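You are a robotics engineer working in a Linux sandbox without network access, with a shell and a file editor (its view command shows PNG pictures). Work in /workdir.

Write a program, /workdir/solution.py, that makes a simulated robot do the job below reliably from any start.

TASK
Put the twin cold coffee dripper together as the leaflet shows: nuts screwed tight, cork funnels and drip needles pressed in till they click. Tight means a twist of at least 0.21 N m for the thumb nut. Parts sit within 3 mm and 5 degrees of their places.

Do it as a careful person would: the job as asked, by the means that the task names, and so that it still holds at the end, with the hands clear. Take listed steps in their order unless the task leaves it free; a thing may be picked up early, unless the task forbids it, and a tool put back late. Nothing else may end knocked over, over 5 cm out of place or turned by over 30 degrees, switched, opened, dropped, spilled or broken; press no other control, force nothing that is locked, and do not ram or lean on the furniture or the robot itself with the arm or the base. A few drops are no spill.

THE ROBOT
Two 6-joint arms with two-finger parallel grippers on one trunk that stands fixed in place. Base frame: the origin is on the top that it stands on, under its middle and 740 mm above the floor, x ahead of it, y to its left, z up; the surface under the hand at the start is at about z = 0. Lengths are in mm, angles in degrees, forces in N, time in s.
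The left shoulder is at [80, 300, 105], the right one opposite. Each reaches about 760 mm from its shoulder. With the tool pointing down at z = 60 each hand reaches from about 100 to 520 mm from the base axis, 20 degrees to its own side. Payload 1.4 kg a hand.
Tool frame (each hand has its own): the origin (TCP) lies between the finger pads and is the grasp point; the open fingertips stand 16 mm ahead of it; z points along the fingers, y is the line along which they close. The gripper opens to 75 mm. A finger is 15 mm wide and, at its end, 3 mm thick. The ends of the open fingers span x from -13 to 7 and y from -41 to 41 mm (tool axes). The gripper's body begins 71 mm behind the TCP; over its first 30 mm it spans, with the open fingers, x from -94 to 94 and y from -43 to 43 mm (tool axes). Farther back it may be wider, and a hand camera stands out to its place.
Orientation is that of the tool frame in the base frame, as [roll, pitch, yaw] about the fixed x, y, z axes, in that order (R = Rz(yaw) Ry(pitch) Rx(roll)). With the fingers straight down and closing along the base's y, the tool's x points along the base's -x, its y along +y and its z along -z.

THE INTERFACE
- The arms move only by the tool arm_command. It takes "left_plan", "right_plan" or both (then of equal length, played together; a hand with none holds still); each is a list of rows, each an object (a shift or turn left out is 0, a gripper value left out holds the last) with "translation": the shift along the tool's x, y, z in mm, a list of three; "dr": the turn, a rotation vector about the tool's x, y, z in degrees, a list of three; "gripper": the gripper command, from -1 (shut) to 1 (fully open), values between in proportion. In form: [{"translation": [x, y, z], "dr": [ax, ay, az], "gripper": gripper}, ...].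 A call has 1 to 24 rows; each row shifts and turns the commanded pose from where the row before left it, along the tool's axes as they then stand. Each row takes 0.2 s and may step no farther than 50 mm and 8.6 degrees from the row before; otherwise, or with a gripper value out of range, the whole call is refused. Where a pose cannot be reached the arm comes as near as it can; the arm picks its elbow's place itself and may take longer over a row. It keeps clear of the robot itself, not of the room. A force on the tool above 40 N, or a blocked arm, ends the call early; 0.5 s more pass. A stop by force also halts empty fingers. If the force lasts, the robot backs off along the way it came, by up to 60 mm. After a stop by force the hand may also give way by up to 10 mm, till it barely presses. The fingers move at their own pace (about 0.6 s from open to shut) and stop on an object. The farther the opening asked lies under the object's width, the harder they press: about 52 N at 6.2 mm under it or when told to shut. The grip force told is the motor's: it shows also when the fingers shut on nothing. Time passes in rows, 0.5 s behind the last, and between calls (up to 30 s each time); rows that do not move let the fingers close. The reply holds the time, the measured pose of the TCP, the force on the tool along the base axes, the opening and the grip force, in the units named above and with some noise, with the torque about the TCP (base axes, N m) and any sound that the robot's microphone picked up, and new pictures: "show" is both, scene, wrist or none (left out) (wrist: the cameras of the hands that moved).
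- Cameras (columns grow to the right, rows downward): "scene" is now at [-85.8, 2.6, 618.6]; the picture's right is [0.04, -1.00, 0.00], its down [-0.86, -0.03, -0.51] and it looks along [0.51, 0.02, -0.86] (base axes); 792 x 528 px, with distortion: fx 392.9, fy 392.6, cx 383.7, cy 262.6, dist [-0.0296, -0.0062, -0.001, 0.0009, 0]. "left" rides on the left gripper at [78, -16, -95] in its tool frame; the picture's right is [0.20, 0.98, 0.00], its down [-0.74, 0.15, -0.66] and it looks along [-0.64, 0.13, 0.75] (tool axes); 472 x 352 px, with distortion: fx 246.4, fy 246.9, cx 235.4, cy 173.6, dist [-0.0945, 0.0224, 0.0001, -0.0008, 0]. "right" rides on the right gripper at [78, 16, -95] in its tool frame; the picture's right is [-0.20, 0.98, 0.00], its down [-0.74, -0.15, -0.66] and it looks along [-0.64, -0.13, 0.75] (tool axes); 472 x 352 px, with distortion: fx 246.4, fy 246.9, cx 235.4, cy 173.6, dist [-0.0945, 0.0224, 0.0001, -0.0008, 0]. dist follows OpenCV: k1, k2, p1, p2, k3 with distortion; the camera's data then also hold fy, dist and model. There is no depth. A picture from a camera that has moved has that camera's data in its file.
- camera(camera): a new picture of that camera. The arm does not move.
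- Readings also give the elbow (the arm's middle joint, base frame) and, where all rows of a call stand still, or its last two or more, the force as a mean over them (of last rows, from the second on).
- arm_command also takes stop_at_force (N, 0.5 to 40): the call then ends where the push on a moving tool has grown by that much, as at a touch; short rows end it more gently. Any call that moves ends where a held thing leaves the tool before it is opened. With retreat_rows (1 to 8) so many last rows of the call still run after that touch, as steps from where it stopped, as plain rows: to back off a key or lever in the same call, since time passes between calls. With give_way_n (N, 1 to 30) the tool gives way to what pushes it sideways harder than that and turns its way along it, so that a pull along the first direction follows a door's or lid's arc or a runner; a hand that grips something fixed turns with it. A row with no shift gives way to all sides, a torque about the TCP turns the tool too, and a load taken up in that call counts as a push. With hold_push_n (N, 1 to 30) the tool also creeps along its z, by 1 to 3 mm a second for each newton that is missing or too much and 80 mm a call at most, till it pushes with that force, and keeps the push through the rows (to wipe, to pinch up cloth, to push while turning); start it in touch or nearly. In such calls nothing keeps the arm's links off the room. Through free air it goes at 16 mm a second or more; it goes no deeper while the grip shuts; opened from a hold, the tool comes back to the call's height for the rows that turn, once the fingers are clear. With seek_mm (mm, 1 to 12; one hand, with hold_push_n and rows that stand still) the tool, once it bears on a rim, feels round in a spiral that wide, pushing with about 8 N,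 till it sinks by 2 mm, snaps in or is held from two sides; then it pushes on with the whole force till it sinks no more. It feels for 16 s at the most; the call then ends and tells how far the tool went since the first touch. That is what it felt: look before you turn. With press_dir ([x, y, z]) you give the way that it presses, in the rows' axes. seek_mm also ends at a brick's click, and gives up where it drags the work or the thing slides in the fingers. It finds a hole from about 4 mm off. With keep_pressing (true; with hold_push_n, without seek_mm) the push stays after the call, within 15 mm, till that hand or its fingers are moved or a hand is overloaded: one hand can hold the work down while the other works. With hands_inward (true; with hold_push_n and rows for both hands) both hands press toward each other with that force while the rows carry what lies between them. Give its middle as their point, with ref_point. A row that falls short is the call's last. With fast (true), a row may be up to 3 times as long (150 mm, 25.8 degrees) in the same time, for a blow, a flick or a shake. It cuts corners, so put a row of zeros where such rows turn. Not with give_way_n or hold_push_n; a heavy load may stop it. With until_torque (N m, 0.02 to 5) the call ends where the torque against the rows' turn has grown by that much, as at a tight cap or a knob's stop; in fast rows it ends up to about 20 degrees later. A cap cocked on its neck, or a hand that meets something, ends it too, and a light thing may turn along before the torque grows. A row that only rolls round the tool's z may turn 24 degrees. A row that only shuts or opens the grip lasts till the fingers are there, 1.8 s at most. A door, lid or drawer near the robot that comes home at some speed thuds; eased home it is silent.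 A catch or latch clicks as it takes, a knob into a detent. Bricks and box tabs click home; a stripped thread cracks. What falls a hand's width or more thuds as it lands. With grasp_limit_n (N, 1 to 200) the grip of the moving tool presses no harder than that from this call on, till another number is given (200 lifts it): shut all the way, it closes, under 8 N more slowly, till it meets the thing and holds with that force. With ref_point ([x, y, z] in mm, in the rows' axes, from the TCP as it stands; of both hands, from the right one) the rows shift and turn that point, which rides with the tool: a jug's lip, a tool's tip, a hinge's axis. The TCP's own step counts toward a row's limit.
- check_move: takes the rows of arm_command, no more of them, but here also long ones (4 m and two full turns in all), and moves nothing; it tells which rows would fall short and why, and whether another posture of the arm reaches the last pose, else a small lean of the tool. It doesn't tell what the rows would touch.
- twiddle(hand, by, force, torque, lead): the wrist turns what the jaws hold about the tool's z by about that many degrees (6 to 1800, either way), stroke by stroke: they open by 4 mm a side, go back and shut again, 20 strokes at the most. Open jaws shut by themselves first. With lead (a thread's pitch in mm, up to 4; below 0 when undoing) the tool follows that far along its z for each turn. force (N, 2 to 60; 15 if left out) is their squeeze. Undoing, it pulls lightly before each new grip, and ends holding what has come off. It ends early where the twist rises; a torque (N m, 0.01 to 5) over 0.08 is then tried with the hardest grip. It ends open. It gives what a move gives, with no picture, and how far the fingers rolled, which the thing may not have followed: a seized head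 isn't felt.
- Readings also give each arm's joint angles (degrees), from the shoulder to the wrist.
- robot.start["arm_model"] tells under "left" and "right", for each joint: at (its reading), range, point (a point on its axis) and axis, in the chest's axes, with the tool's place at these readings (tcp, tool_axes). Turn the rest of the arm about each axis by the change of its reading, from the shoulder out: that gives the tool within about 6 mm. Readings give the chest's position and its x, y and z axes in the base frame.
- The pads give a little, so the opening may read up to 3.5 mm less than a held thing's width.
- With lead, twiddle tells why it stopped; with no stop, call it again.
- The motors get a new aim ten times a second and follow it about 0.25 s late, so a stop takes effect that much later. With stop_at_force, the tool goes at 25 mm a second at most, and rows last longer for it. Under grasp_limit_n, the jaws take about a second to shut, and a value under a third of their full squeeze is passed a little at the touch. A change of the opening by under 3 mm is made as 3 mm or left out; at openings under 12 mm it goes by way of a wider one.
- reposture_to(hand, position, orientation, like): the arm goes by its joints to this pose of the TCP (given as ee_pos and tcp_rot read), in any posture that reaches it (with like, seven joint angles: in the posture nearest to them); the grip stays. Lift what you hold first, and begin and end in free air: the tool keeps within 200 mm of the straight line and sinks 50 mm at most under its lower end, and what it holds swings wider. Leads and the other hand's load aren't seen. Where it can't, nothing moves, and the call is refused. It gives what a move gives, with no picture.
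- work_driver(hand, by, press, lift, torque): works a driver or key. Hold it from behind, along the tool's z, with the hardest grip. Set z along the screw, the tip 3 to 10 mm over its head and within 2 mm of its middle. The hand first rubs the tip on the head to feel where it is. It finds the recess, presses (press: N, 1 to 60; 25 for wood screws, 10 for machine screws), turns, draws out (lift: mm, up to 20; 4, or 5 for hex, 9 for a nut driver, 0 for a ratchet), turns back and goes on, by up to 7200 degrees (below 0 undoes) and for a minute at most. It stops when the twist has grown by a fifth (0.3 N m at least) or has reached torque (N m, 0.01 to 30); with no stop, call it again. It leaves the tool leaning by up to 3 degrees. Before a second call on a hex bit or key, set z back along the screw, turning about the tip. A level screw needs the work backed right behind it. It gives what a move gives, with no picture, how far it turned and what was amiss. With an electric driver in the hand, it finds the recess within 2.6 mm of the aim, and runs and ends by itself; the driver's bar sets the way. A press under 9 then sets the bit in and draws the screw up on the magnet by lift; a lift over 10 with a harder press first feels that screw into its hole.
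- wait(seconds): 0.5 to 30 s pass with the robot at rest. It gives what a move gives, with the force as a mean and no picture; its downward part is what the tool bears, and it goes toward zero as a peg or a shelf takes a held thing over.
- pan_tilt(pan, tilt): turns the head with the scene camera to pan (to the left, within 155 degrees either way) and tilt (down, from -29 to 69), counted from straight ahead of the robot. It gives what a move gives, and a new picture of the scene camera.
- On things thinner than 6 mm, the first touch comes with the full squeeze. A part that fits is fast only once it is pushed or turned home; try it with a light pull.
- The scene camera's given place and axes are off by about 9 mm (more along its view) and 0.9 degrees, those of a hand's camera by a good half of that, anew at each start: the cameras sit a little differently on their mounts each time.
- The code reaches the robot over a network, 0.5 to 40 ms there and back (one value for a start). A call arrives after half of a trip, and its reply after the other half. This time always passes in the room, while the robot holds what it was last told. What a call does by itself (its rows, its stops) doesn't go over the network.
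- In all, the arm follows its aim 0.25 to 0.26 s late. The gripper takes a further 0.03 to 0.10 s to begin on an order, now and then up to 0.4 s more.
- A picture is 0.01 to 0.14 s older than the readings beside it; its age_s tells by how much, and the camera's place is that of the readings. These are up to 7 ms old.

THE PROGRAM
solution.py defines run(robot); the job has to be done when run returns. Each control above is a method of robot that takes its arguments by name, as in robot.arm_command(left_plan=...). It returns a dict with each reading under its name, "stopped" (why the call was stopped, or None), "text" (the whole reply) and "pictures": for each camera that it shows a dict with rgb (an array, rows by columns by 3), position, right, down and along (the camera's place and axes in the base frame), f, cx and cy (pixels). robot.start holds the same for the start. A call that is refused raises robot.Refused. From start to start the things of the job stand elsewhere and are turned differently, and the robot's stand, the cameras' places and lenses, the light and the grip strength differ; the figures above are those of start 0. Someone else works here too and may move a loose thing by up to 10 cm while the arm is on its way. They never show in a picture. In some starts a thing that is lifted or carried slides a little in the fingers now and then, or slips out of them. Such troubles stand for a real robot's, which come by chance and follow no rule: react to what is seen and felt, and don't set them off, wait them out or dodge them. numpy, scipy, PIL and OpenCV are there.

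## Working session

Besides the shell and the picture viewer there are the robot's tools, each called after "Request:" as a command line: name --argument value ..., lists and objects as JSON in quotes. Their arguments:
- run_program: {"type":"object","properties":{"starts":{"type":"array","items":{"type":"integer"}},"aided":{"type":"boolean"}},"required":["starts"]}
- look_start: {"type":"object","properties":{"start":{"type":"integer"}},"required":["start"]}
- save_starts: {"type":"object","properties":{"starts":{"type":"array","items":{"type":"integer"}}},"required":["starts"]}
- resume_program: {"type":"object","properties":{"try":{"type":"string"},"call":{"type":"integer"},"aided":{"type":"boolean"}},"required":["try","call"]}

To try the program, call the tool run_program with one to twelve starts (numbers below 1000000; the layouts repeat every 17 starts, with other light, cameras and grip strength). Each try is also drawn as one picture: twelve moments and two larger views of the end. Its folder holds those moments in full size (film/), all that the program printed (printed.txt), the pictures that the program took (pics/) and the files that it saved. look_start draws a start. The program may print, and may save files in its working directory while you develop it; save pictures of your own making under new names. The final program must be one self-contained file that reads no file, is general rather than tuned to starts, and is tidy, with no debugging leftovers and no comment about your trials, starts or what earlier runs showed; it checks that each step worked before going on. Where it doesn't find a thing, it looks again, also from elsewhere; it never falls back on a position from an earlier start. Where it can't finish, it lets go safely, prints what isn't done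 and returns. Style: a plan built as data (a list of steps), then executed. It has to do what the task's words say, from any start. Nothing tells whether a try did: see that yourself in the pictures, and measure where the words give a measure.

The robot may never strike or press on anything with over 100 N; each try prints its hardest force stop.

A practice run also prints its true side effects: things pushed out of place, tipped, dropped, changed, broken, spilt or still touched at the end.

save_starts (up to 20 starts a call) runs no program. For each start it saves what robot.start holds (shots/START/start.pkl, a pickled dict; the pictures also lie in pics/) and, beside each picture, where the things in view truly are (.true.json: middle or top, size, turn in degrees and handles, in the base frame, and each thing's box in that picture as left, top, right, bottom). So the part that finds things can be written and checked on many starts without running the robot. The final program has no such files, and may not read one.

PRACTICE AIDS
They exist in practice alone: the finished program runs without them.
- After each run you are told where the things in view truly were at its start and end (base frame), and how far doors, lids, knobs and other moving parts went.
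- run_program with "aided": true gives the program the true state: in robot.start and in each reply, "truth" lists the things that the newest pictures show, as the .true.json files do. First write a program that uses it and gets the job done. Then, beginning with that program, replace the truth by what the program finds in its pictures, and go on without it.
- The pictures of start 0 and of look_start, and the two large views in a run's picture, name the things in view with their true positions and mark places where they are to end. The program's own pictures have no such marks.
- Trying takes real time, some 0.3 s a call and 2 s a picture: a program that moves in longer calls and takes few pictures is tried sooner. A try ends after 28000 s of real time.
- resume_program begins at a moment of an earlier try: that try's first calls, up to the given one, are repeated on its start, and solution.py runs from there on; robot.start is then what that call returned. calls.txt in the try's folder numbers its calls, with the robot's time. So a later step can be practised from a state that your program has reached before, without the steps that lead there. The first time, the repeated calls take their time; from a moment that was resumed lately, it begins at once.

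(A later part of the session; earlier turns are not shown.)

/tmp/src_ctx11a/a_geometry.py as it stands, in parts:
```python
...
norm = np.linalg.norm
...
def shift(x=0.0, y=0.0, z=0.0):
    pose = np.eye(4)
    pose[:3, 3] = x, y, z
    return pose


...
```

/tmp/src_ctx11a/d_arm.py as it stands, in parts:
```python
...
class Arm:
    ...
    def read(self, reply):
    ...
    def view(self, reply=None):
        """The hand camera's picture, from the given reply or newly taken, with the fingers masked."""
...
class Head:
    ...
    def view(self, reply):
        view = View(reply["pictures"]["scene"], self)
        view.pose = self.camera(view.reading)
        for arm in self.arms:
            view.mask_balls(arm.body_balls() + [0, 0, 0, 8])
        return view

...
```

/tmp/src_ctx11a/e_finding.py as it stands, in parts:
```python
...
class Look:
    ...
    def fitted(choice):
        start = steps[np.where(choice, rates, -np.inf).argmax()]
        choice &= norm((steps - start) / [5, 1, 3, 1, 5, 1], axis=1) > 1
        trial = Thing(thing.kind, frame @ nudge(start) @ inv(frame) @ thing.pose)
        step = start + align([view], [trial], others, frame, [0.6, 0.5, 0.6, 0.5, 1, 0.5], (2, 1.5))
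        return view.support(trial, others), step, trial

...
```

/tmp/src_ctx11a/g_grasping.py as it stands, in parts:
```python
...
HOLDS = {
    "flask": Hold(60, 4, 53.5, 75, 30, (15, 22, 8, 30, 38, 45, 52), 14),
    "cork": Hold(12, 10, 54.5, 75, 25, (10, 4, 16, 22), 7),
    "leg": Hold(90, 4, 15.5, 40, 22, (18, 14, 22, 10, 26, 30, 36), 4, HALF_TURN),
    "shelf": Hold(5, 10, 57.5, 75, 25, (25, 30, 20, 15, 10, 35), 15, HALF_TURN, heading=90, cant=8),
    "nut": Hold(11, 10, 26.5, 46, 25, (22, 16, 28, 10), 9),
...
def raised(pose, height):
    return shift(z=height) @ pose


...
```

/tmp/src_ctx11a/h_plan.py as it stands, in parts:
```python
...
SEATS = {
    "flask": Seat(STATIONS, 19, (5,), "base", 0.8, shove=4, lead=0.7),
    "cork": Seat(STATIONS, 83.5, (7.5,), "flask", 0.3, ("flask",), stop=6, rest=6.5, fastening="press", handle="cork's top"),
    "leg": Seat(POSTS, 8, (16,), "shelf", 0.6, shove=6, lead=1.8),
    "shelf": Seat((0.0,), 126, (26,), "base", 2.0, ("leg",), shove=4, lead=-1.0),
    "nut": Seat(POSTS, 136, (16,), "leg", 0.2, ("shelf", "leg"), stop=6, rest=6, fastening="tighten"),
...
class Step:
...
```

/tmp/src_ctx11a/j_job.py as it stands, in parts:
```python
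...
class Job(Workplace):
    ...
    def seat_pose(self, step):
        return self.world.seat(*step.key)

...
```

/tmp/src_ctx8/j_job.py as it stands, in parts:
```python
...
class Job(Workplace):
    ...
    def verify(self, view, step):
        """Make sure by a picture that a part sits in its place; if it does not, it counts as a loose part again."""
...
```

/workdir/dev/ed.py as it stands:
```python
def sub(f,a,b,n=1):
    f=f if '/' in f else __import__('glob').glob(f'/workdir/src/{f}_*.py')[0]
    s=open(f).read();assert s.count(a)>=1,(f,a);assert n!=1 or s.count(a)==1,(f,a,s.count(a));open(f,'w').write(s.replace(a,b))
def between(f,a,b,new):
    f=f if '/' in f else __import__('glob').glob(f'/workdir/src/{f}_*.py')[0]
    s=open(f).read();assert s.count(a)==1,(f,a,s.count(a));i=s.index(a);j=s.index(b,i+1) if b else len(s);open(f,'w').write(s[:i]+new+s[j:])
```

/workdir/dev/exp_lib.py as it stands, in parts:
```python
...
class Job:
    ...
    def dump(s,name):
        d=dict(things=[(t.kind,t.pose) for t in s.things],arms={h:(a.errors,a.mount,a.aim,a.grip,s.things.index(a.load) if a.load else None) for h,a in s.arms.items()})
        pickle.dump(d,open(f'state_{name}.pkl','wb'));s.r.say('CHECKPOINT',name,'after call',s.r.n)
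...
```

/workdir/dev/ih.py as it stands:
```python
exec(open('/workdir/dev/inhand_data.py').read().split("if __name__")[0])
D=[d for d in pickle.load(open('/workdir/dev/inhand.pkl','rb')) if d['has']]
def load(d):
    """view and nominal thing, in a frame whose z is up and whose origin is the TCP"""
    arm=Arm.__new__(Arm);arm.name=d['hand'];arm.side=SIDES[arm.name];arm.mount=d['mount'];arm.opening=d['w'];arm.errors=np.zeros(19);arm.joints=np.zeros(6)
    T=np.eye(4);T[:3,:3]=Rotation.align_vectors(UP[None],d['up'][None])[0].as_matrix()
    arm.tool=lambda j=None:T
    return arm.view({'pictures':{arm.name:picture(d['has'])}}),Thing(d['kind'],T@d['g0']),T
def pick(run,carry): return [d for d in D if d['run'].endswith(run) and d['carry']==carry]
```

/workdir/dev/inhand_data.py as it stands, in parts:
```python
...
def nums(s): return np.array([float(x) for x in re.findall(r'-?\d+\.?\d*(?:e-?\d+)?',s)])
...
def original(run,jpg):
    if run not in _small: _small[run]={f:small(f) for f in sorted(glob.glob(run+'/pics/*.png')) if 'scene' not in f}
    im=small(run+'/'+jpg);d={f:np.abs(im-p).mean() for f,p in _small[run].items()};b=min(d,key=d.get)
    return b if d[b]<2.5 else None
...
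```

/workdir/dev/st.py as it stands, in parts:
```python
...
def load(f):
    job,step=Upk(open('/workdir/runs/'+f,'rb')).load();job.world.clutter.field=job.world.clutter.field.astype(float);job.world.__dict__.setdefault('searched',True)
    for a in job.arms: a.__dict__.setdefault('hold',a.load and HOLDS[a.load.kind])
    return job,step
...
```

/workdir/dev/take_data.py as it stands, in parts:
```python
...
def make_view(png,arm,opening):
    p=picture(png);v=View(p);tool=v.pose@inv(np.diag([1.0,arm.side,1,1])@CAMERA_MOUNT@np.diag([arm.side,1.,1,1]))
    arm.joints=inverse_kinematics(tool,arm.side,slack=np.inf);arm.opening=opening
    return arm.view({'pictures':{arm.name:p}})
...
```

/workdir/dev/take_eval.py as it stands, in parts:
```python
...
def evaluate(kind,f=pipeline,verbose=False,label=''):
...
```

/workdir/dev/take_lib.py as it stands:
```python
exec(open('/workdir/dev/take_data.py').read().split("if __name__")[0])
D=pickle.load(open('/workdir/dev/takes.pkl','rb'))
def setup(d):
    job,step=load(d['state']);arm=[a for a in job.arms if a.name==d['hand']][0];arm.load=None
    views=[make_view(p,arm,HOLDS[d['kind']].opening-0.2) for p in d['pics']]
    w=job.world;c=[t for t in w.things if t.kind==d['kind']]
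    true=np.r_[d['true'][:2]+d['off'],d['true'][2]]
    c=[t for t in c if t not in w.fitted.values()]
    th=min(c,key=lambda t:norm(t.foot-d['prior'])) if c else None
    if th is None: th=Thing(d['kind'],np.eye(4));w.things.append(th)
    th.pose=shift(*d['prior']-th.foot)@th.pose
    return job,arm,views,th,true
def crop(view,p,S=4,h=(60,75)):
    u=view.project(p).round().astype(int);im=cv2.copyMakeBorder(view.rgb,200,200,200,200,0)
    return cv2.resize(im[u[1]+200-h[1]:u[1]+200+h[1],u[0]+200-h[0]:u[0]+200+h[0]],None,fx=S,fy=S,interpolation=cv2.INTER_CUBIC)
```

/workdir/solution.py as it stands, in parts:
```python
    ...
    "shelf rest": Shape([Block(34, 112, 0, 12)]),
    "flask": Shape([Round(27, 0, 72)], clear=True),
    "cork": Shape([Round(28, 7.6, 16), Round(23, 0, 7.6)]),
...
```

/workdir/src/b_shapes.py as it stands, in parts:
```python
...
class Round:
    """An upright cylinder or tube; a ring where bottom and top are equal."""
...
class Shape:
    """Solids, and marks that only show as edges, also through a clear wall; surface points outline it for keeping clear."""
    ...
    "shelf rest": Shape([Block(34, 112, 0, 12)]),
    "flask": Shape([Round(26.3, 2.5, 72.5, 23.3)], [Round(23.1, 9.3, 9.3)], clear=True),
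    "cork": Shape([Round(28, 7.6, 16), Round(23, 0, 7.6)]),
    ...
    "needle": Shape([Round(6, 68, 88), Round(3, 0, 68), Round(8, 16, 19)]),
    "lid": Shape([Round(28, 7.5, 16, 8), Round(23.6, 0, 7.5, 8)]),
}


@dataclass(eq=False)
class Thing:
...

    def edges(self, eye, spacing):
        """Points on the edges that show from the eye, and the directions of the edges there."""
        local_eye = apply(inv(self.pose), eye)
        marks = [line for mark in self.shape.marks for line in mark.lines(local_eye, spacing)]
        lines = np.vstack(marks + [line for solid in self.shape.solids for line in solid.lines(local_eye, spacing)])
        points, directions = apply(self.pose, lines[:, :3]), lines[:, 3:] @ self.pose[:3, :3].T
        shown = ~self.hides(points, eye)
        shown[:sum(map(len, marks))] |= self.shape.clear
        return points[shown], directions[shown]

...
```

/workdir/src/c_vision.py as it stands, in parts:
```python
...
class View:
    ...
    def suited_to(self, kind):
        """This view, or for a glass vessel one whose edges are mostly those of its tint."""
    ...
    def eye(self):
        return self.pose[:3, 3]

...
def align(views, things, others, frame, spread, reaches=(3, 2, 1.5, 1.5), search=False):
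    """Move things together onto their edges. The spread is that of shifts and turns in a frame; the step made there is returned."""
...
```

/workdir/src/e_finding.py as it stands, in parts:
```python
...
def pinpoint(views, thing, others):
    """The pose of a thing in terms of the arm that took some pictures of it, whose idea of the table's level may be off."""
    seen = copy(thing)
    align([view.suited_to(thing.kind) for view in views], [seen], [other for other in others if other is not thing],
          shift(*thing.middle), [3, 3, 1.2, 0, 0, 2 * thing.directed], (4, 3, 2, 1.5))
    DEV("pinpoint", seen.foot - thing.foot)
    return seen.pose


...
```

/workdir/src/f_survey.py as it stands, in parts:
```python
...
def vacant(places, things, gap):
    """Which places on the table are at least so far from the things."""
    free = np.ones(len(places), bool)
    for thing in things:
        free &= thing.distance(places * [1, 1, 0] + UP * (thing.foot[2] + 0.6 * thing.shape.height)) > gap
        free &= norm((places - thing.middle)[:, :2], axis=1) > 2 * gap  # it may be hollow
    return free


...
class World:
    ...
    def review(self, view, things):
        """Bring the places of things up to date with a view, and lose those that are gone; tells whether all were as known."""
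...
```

```bash
cd /workdir; export OMP_NUM_THREADS=1 OPENBLAS_NUM_THREADS=1; python3 - <<'E'
exec(open('/workdir/dev/ed.py').read())
sub('b','''"flask": Shape([Round(26.3, 2.5, 72.5, 23.3)], [Round(23.1, 9.3, 9.3)], clear=True),''','''"flask": Shape([Round(27, 0, 72)], clear=True),''')
sub('b','''    "lid": Shape([Round(28, 7.5, 16, 8), Round(23.6, 0, 7.5, 8)]),
}
''','''    "lid": Shape([Round(28, 7.5, 16, 8), Round(23.6, 0, 7.5, 8)]),
}
CLOSE_UP_SHAPES = {"flask": Shape([Round(26.3, 2.5, 72.5, 23.3)], [Round(23.1, 9.3, 9.3)], clear=True)}
''')
sub('b','''    def edges(self, eye, spacing):
        """Points on''','''    def close_up(self, pose=None):
        """A copy, in another pose if one is given, with the edges that show from nearby."""
        return Thing(self.kind, self.pose if pose is None else pose, CLOSE_UP_SHAPES.get(self.kind))

    def edges(self, eye, spacing):
        """Points on''')
sub('f','''        free &= norm((places - thing.middle)[:, :2], axis=1) > 2 * gap  # it may be hollow
''','')
sub('e','''    seen = copy(thing)
    align([view.suited_to(thing.kind) for view in views], [seen], [other for other in others if other is not thing],
          shift(*thing.middle), [3, 3, 1.2, 0, 0, 2 * thing.directed], (4, 3, 2, 1.5))
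''','''    seen = thing.close_up()
    align([view.suited_to(thing.kind) for view in views], [seen], [other for other in others if other is not thing],
          shift(*thing.middle), [3, 3, 1.2, 0, 0, 2 * thing.directed], (4, 3, 2, 1.5), search=thing.shape.clear)
''')
E
cat > /tmp/t3.py <<'E'
exec(open('/workdir/dev/take_eval.py').read().split("if __name__")[0])
k=sys.argv[1]
evaluate(k,verbose=True,label='search')
def p2(w,views,th):
    for v in views:
        w.review(v,[th])
        if th not in w.things: w.things.append(th);return None
    seen=th.close_up();align([view.suited_to(th.kind) for view in views],[seen],[o for o in w.things if o is not th],shift(*th.middle),[3,3,1.2,0,0,0],(4,3,2,1.5));return seen.pose
evaluate(k,p2,label='nosearch')
E
(python3 /tmp/t3.py tank > /tmp/o1 2>&1 &); python3 /tmp/t3.py flask; sleep 1; cat /tmp/o1; cat dev/ih5.py
```

```text
   039_start1/state_22.pkl 15.0 prior [ 0.95 -0.67] now [-2.73 -0.99  1.99] logged [-0.05 -1.43 -0.4 ]
   039_start1/state_35.pkl 15.0 prior [-1.04  1.15] now [-0.79  3.14  1.51] logged [ 4.64  3.82 -2.  ]
   039_start2/state_58.pkl 45.0 prior [-1.92 -1.94] now [-4.07 -1.65 -1.28] logged [-0.73 -1.96 -1.8 ]
   039_start4/state_21.pkl 15.0 prior [-1.98  0.11] now [-5.37 -1.19  0.5 ] logged [-3.05 -1.18 -1.6 ]
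   039_start5/state_21.pkl 15.0 prior [3.1  0.56] now [ 3.51 -0.04  0.38] logged [ 3.04  0.96 -0.4 ]
   039_start6/state_21.pkl 15.0 prior [ 4.22 -5.13] now [ 2.1  -2.61  4.45] logged [ 3.48 -2.68  0.6 ]
   039_start7/state_27.pkl 15.0 prior [4.16 0.53] now [0.38 0.97 4.7 ] logged [3.69 1.22 0.3 ]
   039_start7/state_42.pkl 22.0 prior [-0.27 -1.48] now [-2.07 -2.33  3.45] logged [ 5.59 -1.6  -1.3 ]
   043_start0/state_35.pkl 15.0 prior [-3.96 -1.96] now [-1.58 -2.99  1.86] logged [ 1.04 -3.14  0.2 ]
   043_start10/state_21.pkl 15.0 prior [-0.12  0.66] now [-3.36  3.73  3.34] logged [-0.81  3.98  1.5 ]
   043_start11/state_21.pkl 15.0 prior [-0.9  -0.17] now [-2.98  1.76  1.06] logged [ 0.48  1.44 -1.2 ]
   043_start12/state_23.pkl 15.0 prior [-0.41  3.15] now [-3.09  2.4   0.28] logged [0.1  2.46 0.2 ]
   043_start12/state_37.pkl 30.0 prior [1.35 1.42] now [-1.08  3.59 -0.05] logged [ 3.99  3.29 -1.7 ]
   043_start13/state_20.pkl 15.0 prior [-3.13  4.44] now [-3.64  6.13  2.33] logged [-0.81  5.58 -0.5 ]
   043_start15/state_22.pkl 15.0 prior [-0.54  1.09] now [-2.26  2.46  1.74] logged [ 2.99  2.33 -1.5 ]
   043_start15/state_37.pkl 30.0 prior [ 2.46 -0.9 ] now [ 1.04 -0.71  3.34] logged [ 7.09 -1.62  1.2 ]
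   043_start16/state_20.pkl 15.0 prior [ 0.16 -1.4 ] now [-0.31  0.08  3.69] logged [ 5.6  -0.78 -0.4 ]
   043_start16/state_35.pkl 30.0 prior [ 0.86 -0.79] now [-0.25  4.56  0.95] logged [ 5.33  3.42 -1.8 ]
   043_start2/state_52.pkl 45.0 prior [-1.05 -1.44] now [-3.08 -1.83 -0.97] logged [ 0.06 -2.08 -1.7 ]
   043_start5/state_21.pkl 15.0 prior [ 2.35 -0.86] now [ 4.67 -0.29  1.2 ] logged [ 7.89  1.73 -2.6 ]
   047_start17/state_21.pkl 15.0 prior [0.68 1.55] now [-0.63  2.19  2.75] logged [ 5.33  1.8  -0.8 ]
   047_start17/state_37.pkl 15.0 prior [-2.54 -1.63] now [ 0.47 -3.29  1.76] logged [ 6.38 -2.51 -2.  ]
   047_start18/state_37.pkl 22.0 prior [10.39  0.57] now [2.9  3.69 1.2 ] logged [ 8.95  3.26 -0.7 ]
   047_start20/state_21.pkl 15.0 prior [-0.17  1.43] now [-2.9   1.97  0.88] logged [-0.62  2.25 -1.2 ]
   047_start22/state_25.pkl 15.0 prior [2.46 2.61] now [-0.93  2.93  3.55] logged [ 1.82  2.87 -0.6 ]
   047_start23/state_20.pkl 15.0 prior [ 0.62 -3.65] now [-0.59 -3.82  2.78] logged [ 1.73 -4.24  0.3 ]
   047_start23/state_58.pkl 45.0 prior [2.99 2.82] now [ 7.81  0.49 -0.78] logged [ 9.31  0.55 -0.4 ]
   047_start23/state_79.pkl 30.0 prior [2.22 1.44] now [ 4.02 -0.05 -0.05] logged [ 6.27  0.86 -2.4 ]
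   047_start23/state_85.pkl 45.0 prior [2.29 3.28] now [ 6.   -0.56 -0.34] logged [ 2.23 -1.51  0.8 ]
   047_start24/state_38.pkl 45.0 prior [-1.85  0.77] now [-3.85  1.57  1.15] logged [ 4.28  0.44 -0.1 ]
flask  search n=65 mean [-0.39  0.38  1.38] sd [2.33 2.03 1.27] med [-0.63  0.08  1.22] n>3 12
flask  nosearch n=65 mean [2.88 0.37 0.28] sd [3.74 2.08 1.11] med [2.96 0.24 0.29] n>3 31
   039_start6/state_412.pkl 35.0 prior [-1.    4.09] now [-0.52  4.58 -1.06] logged [ 4.96  5.52 -1.9 ]
   043_start10/state_432.pkl 42.0 prior [-0.52  1.39] now [-4.28  3.25 -1.17] logged [-4.4   3.49 -1.3 ]
   043_start13/state_617.pkl 42.0 prior [3.77 5.46] now [3.85 5.91 0.52] logged [3.76 5.84 0.5 ]
   043_start13/state_640.pkl 50.0 prior [-0.63  2.09] now [-0.29  5.06  0.04] logged [-0.11  5.15 -0.1 ]
   043_start2/state_461.pkl 42.0 prior [-0.26 -0.51] now [ 7.03 -0.65 -0.59] logged [ 3.63 -1.61 -0.1 ]
   043_start8/state_399.pkl 35.0 prior [13.29  1.21] now [2.95 0.67 4.02] logged [11.92  0.22  0.1 ]
   047_start17/state_463.pkl 50.0 prior [-3.47 -1.04] now [-1.48 -1.15 -3.45] logged [-1.5  -0.71 -3.5 ]
   047_start17/state_472.pkl 56.0 prior [-4.36 -1.18] now [-0.36 -2.31 -3.36] logged [-1.28 -1.84 -3.3 ]
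   047_start17/state_478.pkl 35.0 prior [-6.69 -1.67] now [-1.5  -2.4  -4.22] logged [-5.62 -2.09 -1.9 ]
   047_start25/state_410.pkl 35.0 prior [11.68 -3.28] now [ 2.95 -3.01  3.32] logged [10.5  -3.41 -0.3 ]
tank   search n=40 mean [ 0.32  0.85 -0.23] sd [1.89 2.1  1.53] med [-0.22  0.69 -0.07] n>3 6
tank   nosearch n=40 mean [ 0.32  0.83 -0.25] sd [2.19 2.15 1.32] med [-0.16  0.74 -0.  ] n>3 4
exec(open('/workdir/dev/ih.py').read())
REAL={('043_start13',5),('043_start15',6),('043_start10',14),('043_start10',15),('043_start16',2),('043_start10',9),('043_start9',6),('043_start11',6),('043_start5',2),('039_start7',20)}
out=[];t0=time.time();part=int(sys.argv[1]);rng=np.random.default_rng(part)
for i,d in enumerate(D):
    if d['k']>2 or i%2!=part: continue
    v,t,T=load(d);real=(d['run'].split('/')[-1],d['carry']) in REAL;hold=HOLDS[t.kind];pads=T@shift(*hold.pads)
    frame=pads.copy();y=frame[:3,1];z=t.pose[:3,2];frame[:3,:3]=Rotation.from_matrix(np.c_[np.cross(y,z),y,z]).as_matrix()
    def off(x): return difference(inv(frame)@x.pose,inv(frame)@t.pose,apply(inv(frame),t.foot))
    s,g=find_slide(v,t,pads,[]);out.append((i,real,None,g,off(s)))
    if not real:
        reach=min(25,t.shape.height-hold.height+3);sl=np.array([0,0,-rng.uniform(0,reach),0,np.clip(rng.normal(0,6),-12,12),0])
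        t2=Thing(t.kind,frame@inv(nudge(sl))@inv(frame)@t.pose);s,g=find_slide(v,t2,pads,[]);out.append((i,real,(sl,off(t2)),g,off(s)))
pickle.dump(out,open(f'/tmp/ih5_{part}.pkl','wb'));print(time.time()-t0,len(out))
```

```bash
cd /workdir; cat > /tmp/fl.py <<'E'
import glob,re,sys
import numpy as np
np.set_printoptions(precision=1,suppress=True,linewidth=200,floatmode='fixed',sign=' ')
arr=lambda s:np.array([float(x) for x in re.findall(r'-?\d+\.?\d*(?:e-?\d+)?',s)])
for f in sorted(sum([glob.glob(f'/workdir/runs/{p}*/log.txt') for p in sys.argv[1].split(',')],[])):
    for blk in open(f).read().split('STEP ')[1:]:
        name=blk.split(' state')[0]
        if sys.argv[2] not in name or 'VERIFY' not in blk: continue
        L=blk.splitlines();i=[k for k,l in enumerate(L) if l.startswith('VERIFY')][0]
        low=[l for l in L[:i] if l.startswith(('lower','shove'))];tr=[l for l in L[i:i+4] if 'truth' in l]
        sh=len(low)>1 and low[-2].startswith('shove') and round(arr(low[-2])[-1],1)
        v=arr(L[i].split(sys.argv[2])[1])
        print(f.split('/')[-2],name.split()[2][0],'pecks',blk.count('\ngoal'),'shove',sh,'low',arr(low[-1])[:5],'verify',v[:5],v[6:].round(2).tolist(),tr and tr[0].split(']')[1][2:]+tr[0].split(']')[2][:10])
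E
python3 /tmp/fl.py 043,047 flask
```

```text
043_start0 l pecks 1 shove False low [ 0.1 -0.0  1.3  0.0  0.1] verify [ 1.4  1.1 -2.6 -2.6  2.3] [0.45, 0.52] 19.0, 91.0 tilt 0 ya
043_start0 r pecks 1 shove False low [-0.5  0.0  0.5  0.1 -0.0] verify [-1.4  0.2 -2.0  2.8  2.3] [0.49, 0.51] 19.0, 91.0 tilt 0 ya
043_start10 l pecks 1 shove False low [-1.2  0.4 -0.1  0.1  0.2] verify [-0.6 -1.4 -1.8 -1.3  3.0] [0.49, 0.51] 19.0, 91.0 tilt 0 ya
043_start10 r pecks 1 shove False low [-0.0 -0.1  1.5 -0.0 -0.0] verify [ 0.9  1.0 -7.7  1.0  4.8] [0.33, 0.34] 19.0, 91.0 tilt 0 ya
043_start11 l pecks 1 shove False low [-0.3 -0.5  0.5 -0.0  0.2] verify [-0.3 -1.1 -1.8 -1.2  2.8] [0.4, 0.42] 19.0, 91.0 tilt 0 ya
043_start11 r pecks 1 shove False low [-0.9  0.2  0.9 -0.1 -0.1] verify [-1.0 -0.7 -0.6  1.2  2.3] [0.46, 0.48] 19.0, 91.0 tilt 0 ya
043_start12 l pecks 1 shove False low [ 1.2 -0.5 -1.1 -0.3 -0.2] verify [-0.1  0.0  0.6 -0.6 -0.5] [0.47, 0.47] 19.0, 91.0 tilt 0 ya
043_start13 l pecks 1 shove False low [-0.7 -0.1 -0.0 -0.0 -0.2] verify [ 0.9  0.2 -0.3  0.3  0.5] [0.68, 0.68] 19.0, 91.0 tilt 0 ya
043_start13 r pecks 1 shove False low [-0.5  0.0 -0.0 -0.0 -0.1] verify [ 2.1 -3.6 -6.6  1.1  1.2] [0.63, 0.5] 19.0, 91.0 tilt 0 ya
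043_start14 l pecks 1 shove False low [-0.1 -0.1  0.5  0.2 -0.1] verify [ 0.2 -0.7 -1.4 -2.4  1.8] [0.53, 0.45] 19.0, 91.0 tilt 0 ya
043_start14 r pecks 1 shove False low [ 1.0  0.9 -0.3 -0.0 -0.0] verify [ 1.2 -0.4 -8.1 -1.1  4.2] [0.52, 0.41] 19.0, 91.0 tilt 0 ya
043_start15 l pecks 1 shove False low [ 0.6  0.3  0.6  0.2  0.1] verify [ 0.9  4.6 -4.7 -1.9  0.8] [0.45, 0.42] 19.0, 91.0 tilt 0 ya
043_start15 r pecks 1 shove False low [ 1.4 -1.2 -0.5 -0.3 -0.3] verify [ 0.9  0.0 -0.6  2.6 -1.1] [0.42, 0.42] 19.0, 91.0 tilt 0 ya
043_start16 l pecks 1 shove False low [-0.2 -0.2  0.7  0.1 -0.1] verify [-0.3 -1.5 -7.5  4.3 -0.8] [0.5, 0.51] 19.0, 91.0 tilt 0 ya
043_start16 r pecks 1 shove False low [ 0.4  0.2 -0.0 -0.1 -0.3] verify [-0.6  0.4 -0.4  0.0 -0.1] [0.62, 0.62] 19.0, 91.0 tilt 0 ya
043_start2 l pecks 1 shove False low [-0.6  0.5  1.5  0.1 -0.0] verify [ 0.3  2.9 -2.2  0.5  1.0] [0.43, 0.38] 19.0, 91.0 tilt 0 ya
043_start2 r pecks 1 shove False low [-0.2  0.1  1.0  0.2 -0.1] verify [-3.6  0.9  2.6 -4.2  1.2] [0.22, 0.25] 19.0, 91.0 tilt 0 ya
043_start5 l pecks 1 shove False low [-0.1  0.2  0.7 -0.0 -0.0] verify [ 0.2 -0.1 -1.8 -3.3 -0.1] [0.44, 0.47] 19.0, 91.0 tilt 0 ya
043_start5 r pecks 1 shove False low [ 0.6 -0.3  2.6 -0.3 -0.4] verify [ 0.3 -1.4  1.1 -1.2 -0.9] [0.2, 0.2] 19.0, 96.0 tilt 5 ya
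043_start8 l pecks 1 shove False low [ 0.2  0.4 -0.3 -0.2 -0.1] verify [-1.8  0.2 -1.3 -0.9  3.3] [0.5, 0.56] 19.0, 91.0 tilt 0 ya
043_start8 r pecks 1 shove False low [-0.2 -0.7  1.0 -0.1 -0.2] verify [-0.6 -1.1 -4.1 -0.4  1.9] [0.51, 0.43] 19.0, 91.0 tilt 0 ya
043_start9 l pecks 1 shove False low [ 0.5  0.3 -0.4  0.1 -0.3] verify [ 0.1  0.5 -3.1  2.4  1.8] [0.61, 0.47] 19.0, 91.0 tilt 0 ya
043_start9 r pecks 1 shove False low [-0.6  0.3 -0.6  0.0  0.2] verify [ 1.3  1.0 -5.3 -2.5  0.8] [0.54, 0.49] 19.0, 91.0 tilt 0 ya
047_start17 l pecks 1 shove False low [ 1.0  1.7 -0.8  0.2 -0.1] verify [ 1.0  1.4 -5.7 -1.4  2.6] [0.45, 0.47] 19.0, 91.0 tilt 0 ya
047_start17 r pecks 1 shove 3.4 low [-0.2  0.1  2.7  0.0 -0.1] verify [-2.9  0.8  1.9  2.4  4.3] [0.57, 0.65] 18.0, 97.0 tilt 6 ya
047_start18 l pecks 1 shove False low [ 1.5 -0.8 -0.2 -0.3 -0.5] verify [-0.5 -0.2 -2.1  2.6  1.2] [0.32, 0.37] 19.0, 91.0 tilt 0 ya
047_start18 r pecks 3 shove 3.4 low [-0.6 -1.0  2.3 -0.1  0.2] verify [ 3.8 -1.9 -0.0 -3.4 -7.0] [0.29, 0.42] 18.0, 97.0 tilt 6 ya
047_start19 l pecks 1 shove False low [ 0.5 -0.7 -0.5  0.0 -0.1] verify [-0.1 -0.4 -1.2  1.8  2.4] [0.48, 0.54] 19.0, 91.0 tilt 0 ya
047_start20 l pecks 1 shove False low [-0.2  0.6  0.2 -0.0  0.0] verify [-0.2 -0.4 -1.1 -1.7  2.6] [0.51, 0.46] 19.0, 91.0 tilt 0 ya
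047_start20 r pecks 1 shove False low [ 2.7 -0.6  0.3 -0.2 -0.8] verify [ 0.5 -2.1 -1.5  0.1 -0.9] [0.24, 0.23] 19.0, 91.0 tilt 0 ya
047_start21 l pecks 1 shove False low [ 0.8  0.3  0.4 -0.0 -0.3] verify [-3.3 -2.0 -1.8  0.2  5.4] [0.41, 0.4] 19.0, 91.0 tilt 0 ya
047_start21 r pecks 2 shove 3.2 low [-1.2  0.9  2.6  0.1 -0.1] verify [ 0.6  2.6  2.4  5.5 -1.2] [0.31, 0.51] 18.0, 97.0 tilt 6 ya
047_start22 l pecks 1 shove False low [ 1.6  0.6  1.4  0.1 -0.4] verify [-1.0  2.1 -6.7 -3.7  1.2] [0.48, 0.44] 19.0, 91.0 tilt 0 ya
047_start22 r pecks 1 shove False low [ 0.6  0.7  2.1  0.1 -0.2] verify [-2.9  0.4  0.4  0.3  8.3] [0.39, 0.48] 18.0, 97.0 tilt 6 ya
047_start23 l pecks 1 shove False low [-0.2 -0.2  0.2 -0.0 -0.1] verify [ 0.2 -0.3 -2.2  3.0 -1.1] [0.5, 0.4] 19.0, 91.0 tilt 0 ya
047_start23 r pecks 1 shove False low [ 0.4  0.3  0.4  0.1 -0.0] verify [ 1.3  1.2 -0.8 -1.4  0.4] [0.25, 0.26] 19.0, 91.0 tilt 0 ya
047_start24 l pecks 1 shove False low [-0.8 -0.0  1.9  0.1  0.0] verify [ 0.1 -0.9  1.1 -4.2 -0.7] [0.46, 0.56] 18.0, 97.0 tilt 6 ya
047_start24 r pecks 1 shove 3.5 low [ 2.5 -2.6  1.5 -0.4 -0.7] verify [ 0.6 -2.0 -1.4  1.1  1.3] [0.33, 0.33] 19.0, 91.0 tilt 0 ya
047_start25 l pecks 1 shove False low [-0.0 -0.2  0.3 -0.1 -0.1] verify [-1.0  0.4 -1.2 -1.5  3.5] [0.51, 0.56] 19.0, 91.0 tilt 0 ya
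047_start25 r pecks 1 shove False low [-1.0  0.3 -0.3 -0.0  0.2] verify [-0.9 -1.5 -2.9 -1.2  3.7] [0.48, 0.37] 19.0, 91.0 tilt 0 ya
047_start26 l pecks 1 shove False low [-0.2 -0.7 -0.0 -0.1 -0.0] verify [ 0.2 -1.0 -6.8  4.0  3.2] [0.48, 0.5] 19.0, 91.0 tilt 0 ya
047_start26 r pecks 1 shove False low [ 0.1  0.1 -0.1 -0.1 -0.1] verify [-0.6 -1.6 -1.1 -3.5 -0.2] [0.55, 0.55] 19.0, 91.0 tilt 0 ya
```

```bash
cd /workdir; cat dev/take_data.py dev/st.py; grep -n -A40 "STEP fit the right flask" runs/047_start21/log.txt | cut -c1-220 | grep -v "  #" | tail -5; grep -n "INSPECT\|examined" runs/047_*/log.txt | grep -B1 INSPECT | grep -A1 flask | cut -c1-200
```

```text
exec(open('/workdir/dev/st.py').read())
Y0=[-30,70,70,270,-80,270,-230,170,70,270,20,-30,70,270,270,170,270]
def make_view(png,arm,opening):
    p=picture(png);v=View(p);tool=v.pose@inv(np.diag([1.0,arm.side,1,1])@CAMERA_MOUNT@np.diag([arm.side,1.,1,1]))
    arm.joints=inverse_kinematics(tool,arm.side,slack=np.inf);arm.opening=opening
    return arm.view({'pictures':{arm.name:p}})
if __name__=='__main__':
  out=[]
  for run in sorted(sum([glob.glob(f'/workdir/runs/{p}_*') for p in sys.argv[1:]],[])):
    L=open(run+'/log.txt').read().splitlines();cur=None;n=int(run.split('start')[1]);off=None
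    for i,l in enumerate(L):
        if l.startswith('   thing base'): off=nums(l)[:2]-[370,Y0[n%17]]
        if l.startswith('STEP'): state=run.split('/')[-1]+'/'+[x for x in l.split() if x.startswith('state')][0]
        if l.startswith('take '):
            t=l.split(']')[1].split();cur=dict(run=run,state=state,kind=l.split()[1],prior=nums(l.split(']')[0])[:3],hand=t[0],lean=float(t[2]),heading=float(t[3]),off=off,pics=[],inhand=[],logged=[])
        if cur is None: continue
        if l.startswith('   pic') and ('approach' in l or 'look' in l) and len(cur['pics'])<2: cur['pics'].append(original(run,l.split()[1]))
        if l.startswith('   truth') and 'look' in L[i-1] and len(cur['pics'])==2 and all(cur['pics']):
            t=nums(l);cur['true']=np.r_[t[:2],t[3]];cur['tilt']=t[5];cur['yaw']=t[6];cur['err']=t[7:10];out.append(cur);cur=None
  pickle.dump(out,open('/workdir/dev/takes.pkl','wb'));print(len(out))
exec(open('/workdir/dev/inhand_data.py').read().split("if __name__")[0])
def load(f):
    job,step=Upk(open('/workdir/runs/'+f,'rb')).load();job.world.clutter.field=job.world.clutter.field.astype(float);job.world.__dict__.setdefault('searched',True)
    for a in job.arms: a.__dict__.setdefault('hold',a.load and HOLDS[a.load.kind])
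    return job,step
def states(run): return sorted([f.split('runs/')[1] for f in glob.glob(f'/workdir/runs/{run}/state_*.pkl')],key=lambda f:int(f.split('_')[-1][:-4]))
RUNS=[f'039_start{k}' for k in (1,3,4,6,7)]+[f'043_start{k}' for k in (0,2,5,8,9,10,11,12,13,14,15,16)]
181-   pic v021_seat.jpg
182-goal [0. 0. 0.] [ 1.64  1.34  0.   -0.04 -0.14  0.14]
184-poise [-4.06  2.6  -0.1 ]
186-poise [-1.71  1.53 -1.96]
188-poise [ 0.64 -1.52  0.75]
runs/047_start18/log.txt:261:examined flask [374.06  22.84  55.  ] [374.89  25.68  55.26] 0.0 0.32
runs/047_start18/log.txt:265:INSPECT [ 0.83  2.85  0.26  0.    0.   -0.  ]
runs/047_start19/log.txt:204:examined flask [377.85 117.85  55.  ] [378.18 117.6   54.93] 0.0 0.46
runs/047_start19/log.txt:208:INSPECT [ 0.33 -0.25 -0.07  0.   -0.    0.  ]
runs/047_start20/log.txt:142:examined flask [364.2  314.23  55.  ] [364.35 314.6   54.75] 0.0 0.41
runs/047_start20/log.txt:146:INSPECT [ 0.15  0.36 -0.25  0.   -0.    0.  ]
runs/047_start20/log.txt:206:examined flask [364.74 214.23  55.  ] [363.3  214.47  54.83] 0.0 0.31
runs/047_start20/log.txt:210:INSPECT [-1.44  0.23 -0.17  0.    0.    0.  ]
--
runs/047_start22/log.txt:149:examined flask [372.43 330.33  55.  ] [373.42 331.25  54.89] 0.0 0.43
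runs/047_start22/log.txt:153:INSPECT [ 0.98  0.92 -0.11  0.    0.    0.  ]
runs/047_start22/log.txt:213:examined flask [372.94 230.34  55.  ] [375.16 230.19  55.11] 0.0 0.33
runs/047_start22/log.txt:217:INSPECT [ 2.22 -0.15  0.11  0.    0.    0.  ]
--
runs/047_start23/log.txt:191:examined flask [ 371.11 -177.46   55.  ] [ 370.82 -177.93   54.94] 0.0 0.37
runs/047_start23/log.txt:195:INSPECT [-0.28 -0.47 -0.06 -0.   -0.    0.  ]
runs/047_start23/log.txt:356:examined flask [ 370.42 -277.46   55.  ] [ 370.12 -277.26   53.97] 0.0 0.38
runs/047_start23/log.txt:360:INSPECT [-0.3   0.2  -1.03 -0.   -0.   -0.  ]
--
runs/047_start24/log.txt:145:examined flask [371.42 217.46  55.  ] [373.47 217.79  55.92] 0.0 0.41
runs/047_start24/log.txt:149:INSPECT [2.05 0.33 0.92 0.   0.   0.  ]
runs/047_start24/log.txt:228:examined flask [370.72 117.47  55.  ] [369.85 118.5   54.61] 0.0 0.34
runs/047_start24/log.txt:232:INSPECT [-0.86  1.03 -0.39  0.   -0.    0.  ]
```

```bash
cd /workdir; export OMP_NUM_THREADS=1 OPENBLAS_NUM_THREADS=1; cat > dev/verify_data.py <<'E'
exec(open('/workdir/dev/take_data.py').read().split("if __name__")[0])
def setup(d):
    job,step=load(d['state']);w=job.world;step=Step('fit',step.kind,step.place)
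    c=[t for t in w.things if t.kind==step.kind and t not in w.fitted.values()]
    th=min(c,key=lambda t:norm(t.foot-d['prior'])) if c else None
    if th is None: th=Thing(step.kind,np.eye(4));w.things.append(th)
    for a in job.arms: a.load=None
    th.pose=raised(job.seat_pose(step),SEATS[step.kind].rest);w.fitted[step.key]=th;A={a.name:a for a in job.arms}
    mk=lambda p,o:make_view(p,A['left' if 'left' in os.path.basename(p) else 'right'],o)
    return job,step,th,mk(d['pic'],HOLDS[step.kind].opening-.2),[mk(p,74.8) for p in d['exam']]
if __name__=='__main__':
  out=[]
  for run in sorted(sum([glob.glob(f'/workdir/runs/{p}_*') for p in sys.argv[1:]],[])):
    prior=None
    for blk in open(run+'/log.txt').read().split('STEP ')[1:]:
        L=blk.splitlines();state=run.split('/')[-1]+'/'+[x for x in L[0].split() if x.startswith('state')][0]
        for i,l in enumerate(L):
            if l.startswith('take '): prior=nums(l.split(']')[0])[:3]
            if l.startswith('lower'): low=nums(l)[2]
            if l.startswith('VERIFY') and 'truth' in L[i+2]:
                t=nums(L[i+2]);ex=[original(run,x.split()[1]) for x in L[i+3:] if x.startswith('   pic') and 'examine' in x][:2];p=original(run,L[i+1].split()[1])
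                if p and norm(t[7:9])<40: out.append(dict(state=state,kind=L[0].split(' state')[0].split()[-1],prior=prior,pic=p,exam=[e for e in ex if e],true=t[:3],foot=t[3],tilt=t[5],low=low))
  pickle.dump(out,open('/workdir/dev/verify.pkl','wb'));print(len(out))
E
python3 dev/verify_data.py 043 047; cat > /tmp/v1.py <<'E'
exec(open('/workdir/dev/verify_data.py').read().split("if __name__")[0])
D=pickle.load(open('/workdir/dev/verify.pkl','rb'))
import collections
for k in SEATS: print(k,[(d['state'][:11],d['tilt'],d['foot'],d['low'],len(d['exam'])) for d in D if d['kind']==k and (d['tilt']>2 or abs(d['foot']-SEATS[k].height-SEATS[k].rest)>2)],sum(d['kind']==k for d in D),sum(d['kind']==k and len(d['exam'])==2 for d in D))
E
python3 /tmp/v1.py
```

```text
199Traceback (most recent call last):
  File "/tmp/v1.py", line 1, in <module>
    exec(open('/workdir/dev/verify_data.py').read().split("if __name__")[0])
    ~~~~^^^^^^^^^^^^^^^^^^^^^^^^^^^^^^^^^^^^^^^^^^^^^^^^^^^^^^^^^^^^^^^^^^^^
  File "<string>", line 1
    exec(open('/workdir/dev/take_data.py').read().split("
                                                        ^
SyntaxError: unterminated string literal (detected at line 1)
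```

```bash
cd /workdir; export OMP_NUM_THREADS=1 OPENBLAS_NUM_THREADS=1; sed -i '1s/.*/exec(open("\/workdir\/dev\/verify_data.py").read().split("\\nif __name__")[0])/' /tmp/v1.py; python3 /tmp/v1.py
```

```text
flask [('043_start5/', np.float64(5.0), np.float64(19.0), np.float64(2.63), 0), ('047_start17', np.float64(6.0), np.float64(18.0), np.float64(2.67), 0), ('047_start18', np.float64(6.0), np.float64(18.0), np.float64(2.3), 2), ('047_start21', np.float64(6.0), np.float64(18.0), np.float64(2.64), 0), ('047_start22', np.float64(6.0), np.float64(18.0), np.float64(2.08), 2), ('047_start24', np.float64(6.0), np.float64(18.0), np.float64(1.92), 2)] 42 10
cork [('043_start0/', np.float64(0.0), np.float64(85.0), np.float64(4.11), 0), ('043_start10', np.float64(0.0), np.float64(85.0), np.float64(2.1), 0), ('043_start11', np.float64(0.0), np.float64(85.0), np.float64(2.31), 0), ('043_start13', np.float64(0.0), np.float64(85.0), np.float64(5.92), 0), ('043_start14', np.float64(0.0), np.float64(85.0), np.float64(3.65), 0), ('043_start15', np.float64(0.0), np.float64(85.0), np.float64(5.9), 0), ('043_start16', np.float64(0.0), np.float64(85.0), np.float64(4.85), 0), ('043_start2/', np.float64(0.0), np.float64(85.0), np.float64(4.21), 0), ('043_start5/', np.float64(0.0), np.float64(85.0), np.float64(4.31), 0), ('043_start8/', np.float64(0.0), np.float64(85.0), np.float64(3.27), 0), ('043_start9/', np.float64(0.0), np.float64(85.0), np.float64(5.78), 0), ('047_start17', np.float64(0.0), np.float64(85.0), np.float64(6.61), 0), ('047_start18', np.float64(0.0), np.float64(85.0), np.float64(5.51), 0), ('047_start20', np.float64(0.0), np.float64(85.0), np.float64(4.44), 2), ('047_start21', np.float64(0.0), np.float64(85.0), np.float64(6.23), 0), ('047_start22', np.float64(0.0), np.float64(85.0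), np.float64(5.27), 2), ('047_start23', np.float64(0.0), np.float64(85.0), np.float64(6.13), 2), ('047_start24', np.float64(0.0), np.float64(85.0), np.float64(4.15), 2), ('047_start25', np.float64(0.0), np.float64(85.0), np.float64(5.29), 0), ('047_start26', np.float64(0.0), np.float64(85.0), np.float64(3.86), 0)] 20 4
leg [] 36 9
shelf [] 12 0
nut [('043_start11', np.float64(0.0), np.float64(136.0), np.float64(4.75), 0)] 12 0
cup [] 21 0
filter [] 20 0
tank [] 17 0
needle [] 7 0
lid [] 12 0
```

```bash
cd /workdir; awk '/STEP fit the left cork/,/STEP fit the right cork/' runs/047_start26/log.txt | cut -c1-200 | tail -42
```

```text
inhand [-0.07  0.13 -0.05  0.1  -0.31  0.  ] 75.54 [-1.67 -0.32  2.73  0.1  -1.25  0.01] 71.85
   truth cork [369.0, 319.0, 113.0] [105.0, 122.0] tilt 1 yaw 178.0 | believed-true [3.81 1.87] -1.0 tilt 0.7
   pic v028_inhand.jpg
locate [-0.03  0.17 -1.32 -0.12 -0.28 -0.21] 0.93 {('flask', 50.0): array([ 0.51, -1.07])}
   pic v029_seat.jpg
goal [0. 0. 0.] [ 0.48 -0.9  -1.31 -0.12 -0.28 -0.21]
  #59 arm_command left t=166.8 real=2.2 rows=4 F=[-2.0, 0.6, -0.1] w=54.6 
poise [-0.32 -1.36  2.92]
  #60 arm_command left t=168.1 real=1.7 rows=4 F=[0.0, -0.2, 0.9] w=54.6 
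poise [ 0.8  -0.98  1.61]
  #61 arm_command left t=169.4 real=1.5 rows=4 F=[0.6, -0.2, 1.2] w=54.6 
poise [0.54 0.05 0.06]
  #62 arm_command left t=170.5 real=1.3 rows=3 F=[0.4, -0.5, 0.8] w=54.6 
lower [ 0.12  0.28  3.86  0.17 -0.11  0.03] 4 9
  #63 arm_command left t=171.2 real=0.9 rows=1 F=[0.9, 0.6, 0.0] w=54.6 
  #64 arm_command left t=172.7 real=1.1 rows=4 F=[1.2, 0.4, 0.2] w=74.9 
  #65 arm_command left t=175.1 real=2.9 rows=9 F=[0.2, -0.3, -0.5] w=74.9 
locate [ 0.64  1.05 -0.76 -0.17 -0.17 -0.18] 0.88 {('flask', 50.0): array([ 0.96, -0.91])}
   pic v030_seat.jpg
VERIFY fit the left cork [-0.58  0.2  -4.99  0.1   0.01 -0.  ] 0.88 0.89
   pic v031_verify.jpg
   truth cork [370.0, 319.0, 93.0] [85.0, 101.0] tilt 0 yaw 178.0 | believed-true [3.12 2.77] 5.0 tilt 0.0
STEP press the left cork state_65.pkl sim 175.1 real 266
route 1 [ 4.56  8.26 85.19 75.48  2.88  3.21]
  #66 arm_command left t=177.6 real=1.5 rows=2 F=[-2.8, 0.8, -1.7] w=25.7 
  #67 arm_command left t=179.7 real=1.9 rows=8 F=[-0.6, 0.8, 1.4] w=25.7 
locate [-0.18  0.17 -1.59 -0.17 -0.42 -0.17] 0.78 {('flask', 50.0): array([-0.73, -1.25]), ('cork', 50.0): array([-0.39, -0.23])}
   pic v032_seat.jpg
  #68 arm_command left t=181.4 real=1.0 rows=3 F=[1.8, 0.9, 2.2] w=25.7 
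settle [-0.51 -0.42  0.99] [1.8, 0.9, 2.2]
  #69 arm_command left t=182.5 real=1.1 rows=3 F=[-0.9, -0.6, 6.6] w=25.7 
  #70 arm_command left t=183.6 real=2.1 rows=3 F=[1.4, 1.4, 15.5] w=25.7 
press 19 [-4.27 -0.81 -9.8 ]
  #71 arm_command left t=184.7 real=1.4 rows=3 F=[1.6, 0.8, 18.7] w=25.4 
press 19 [ -4.39  -0.52 -10.14]
  #72 arm_command left t=185.8 real=1.4 rows=3 F=[-1.1, 1.2, 18.3] w=25.4 {'heard': 'snap'}
press 19 [ -4.    -0.99 -10.72]
  #73 reposture_to left t=186.6 real=0.8 rows=0 F=[-3.9, 0.9, -2.2] w=25.7 
  #74 arm_command left t=187.3 real=0.5 rows=1 F=[0.7, -0.1, -0.8] w=25.7 
  #75 arm_command left t=188.6 real=0.8 rows=4 F=[-0.5, 0.0, 0.5] w=25.7 
  #76 arm_command left t=191.1 real=2.2 rows=10 F=[-1.6, -0.4, -1.3] w=25.7 
STEP fit the right cork state_76.pkl sim 191.1 real 282
```

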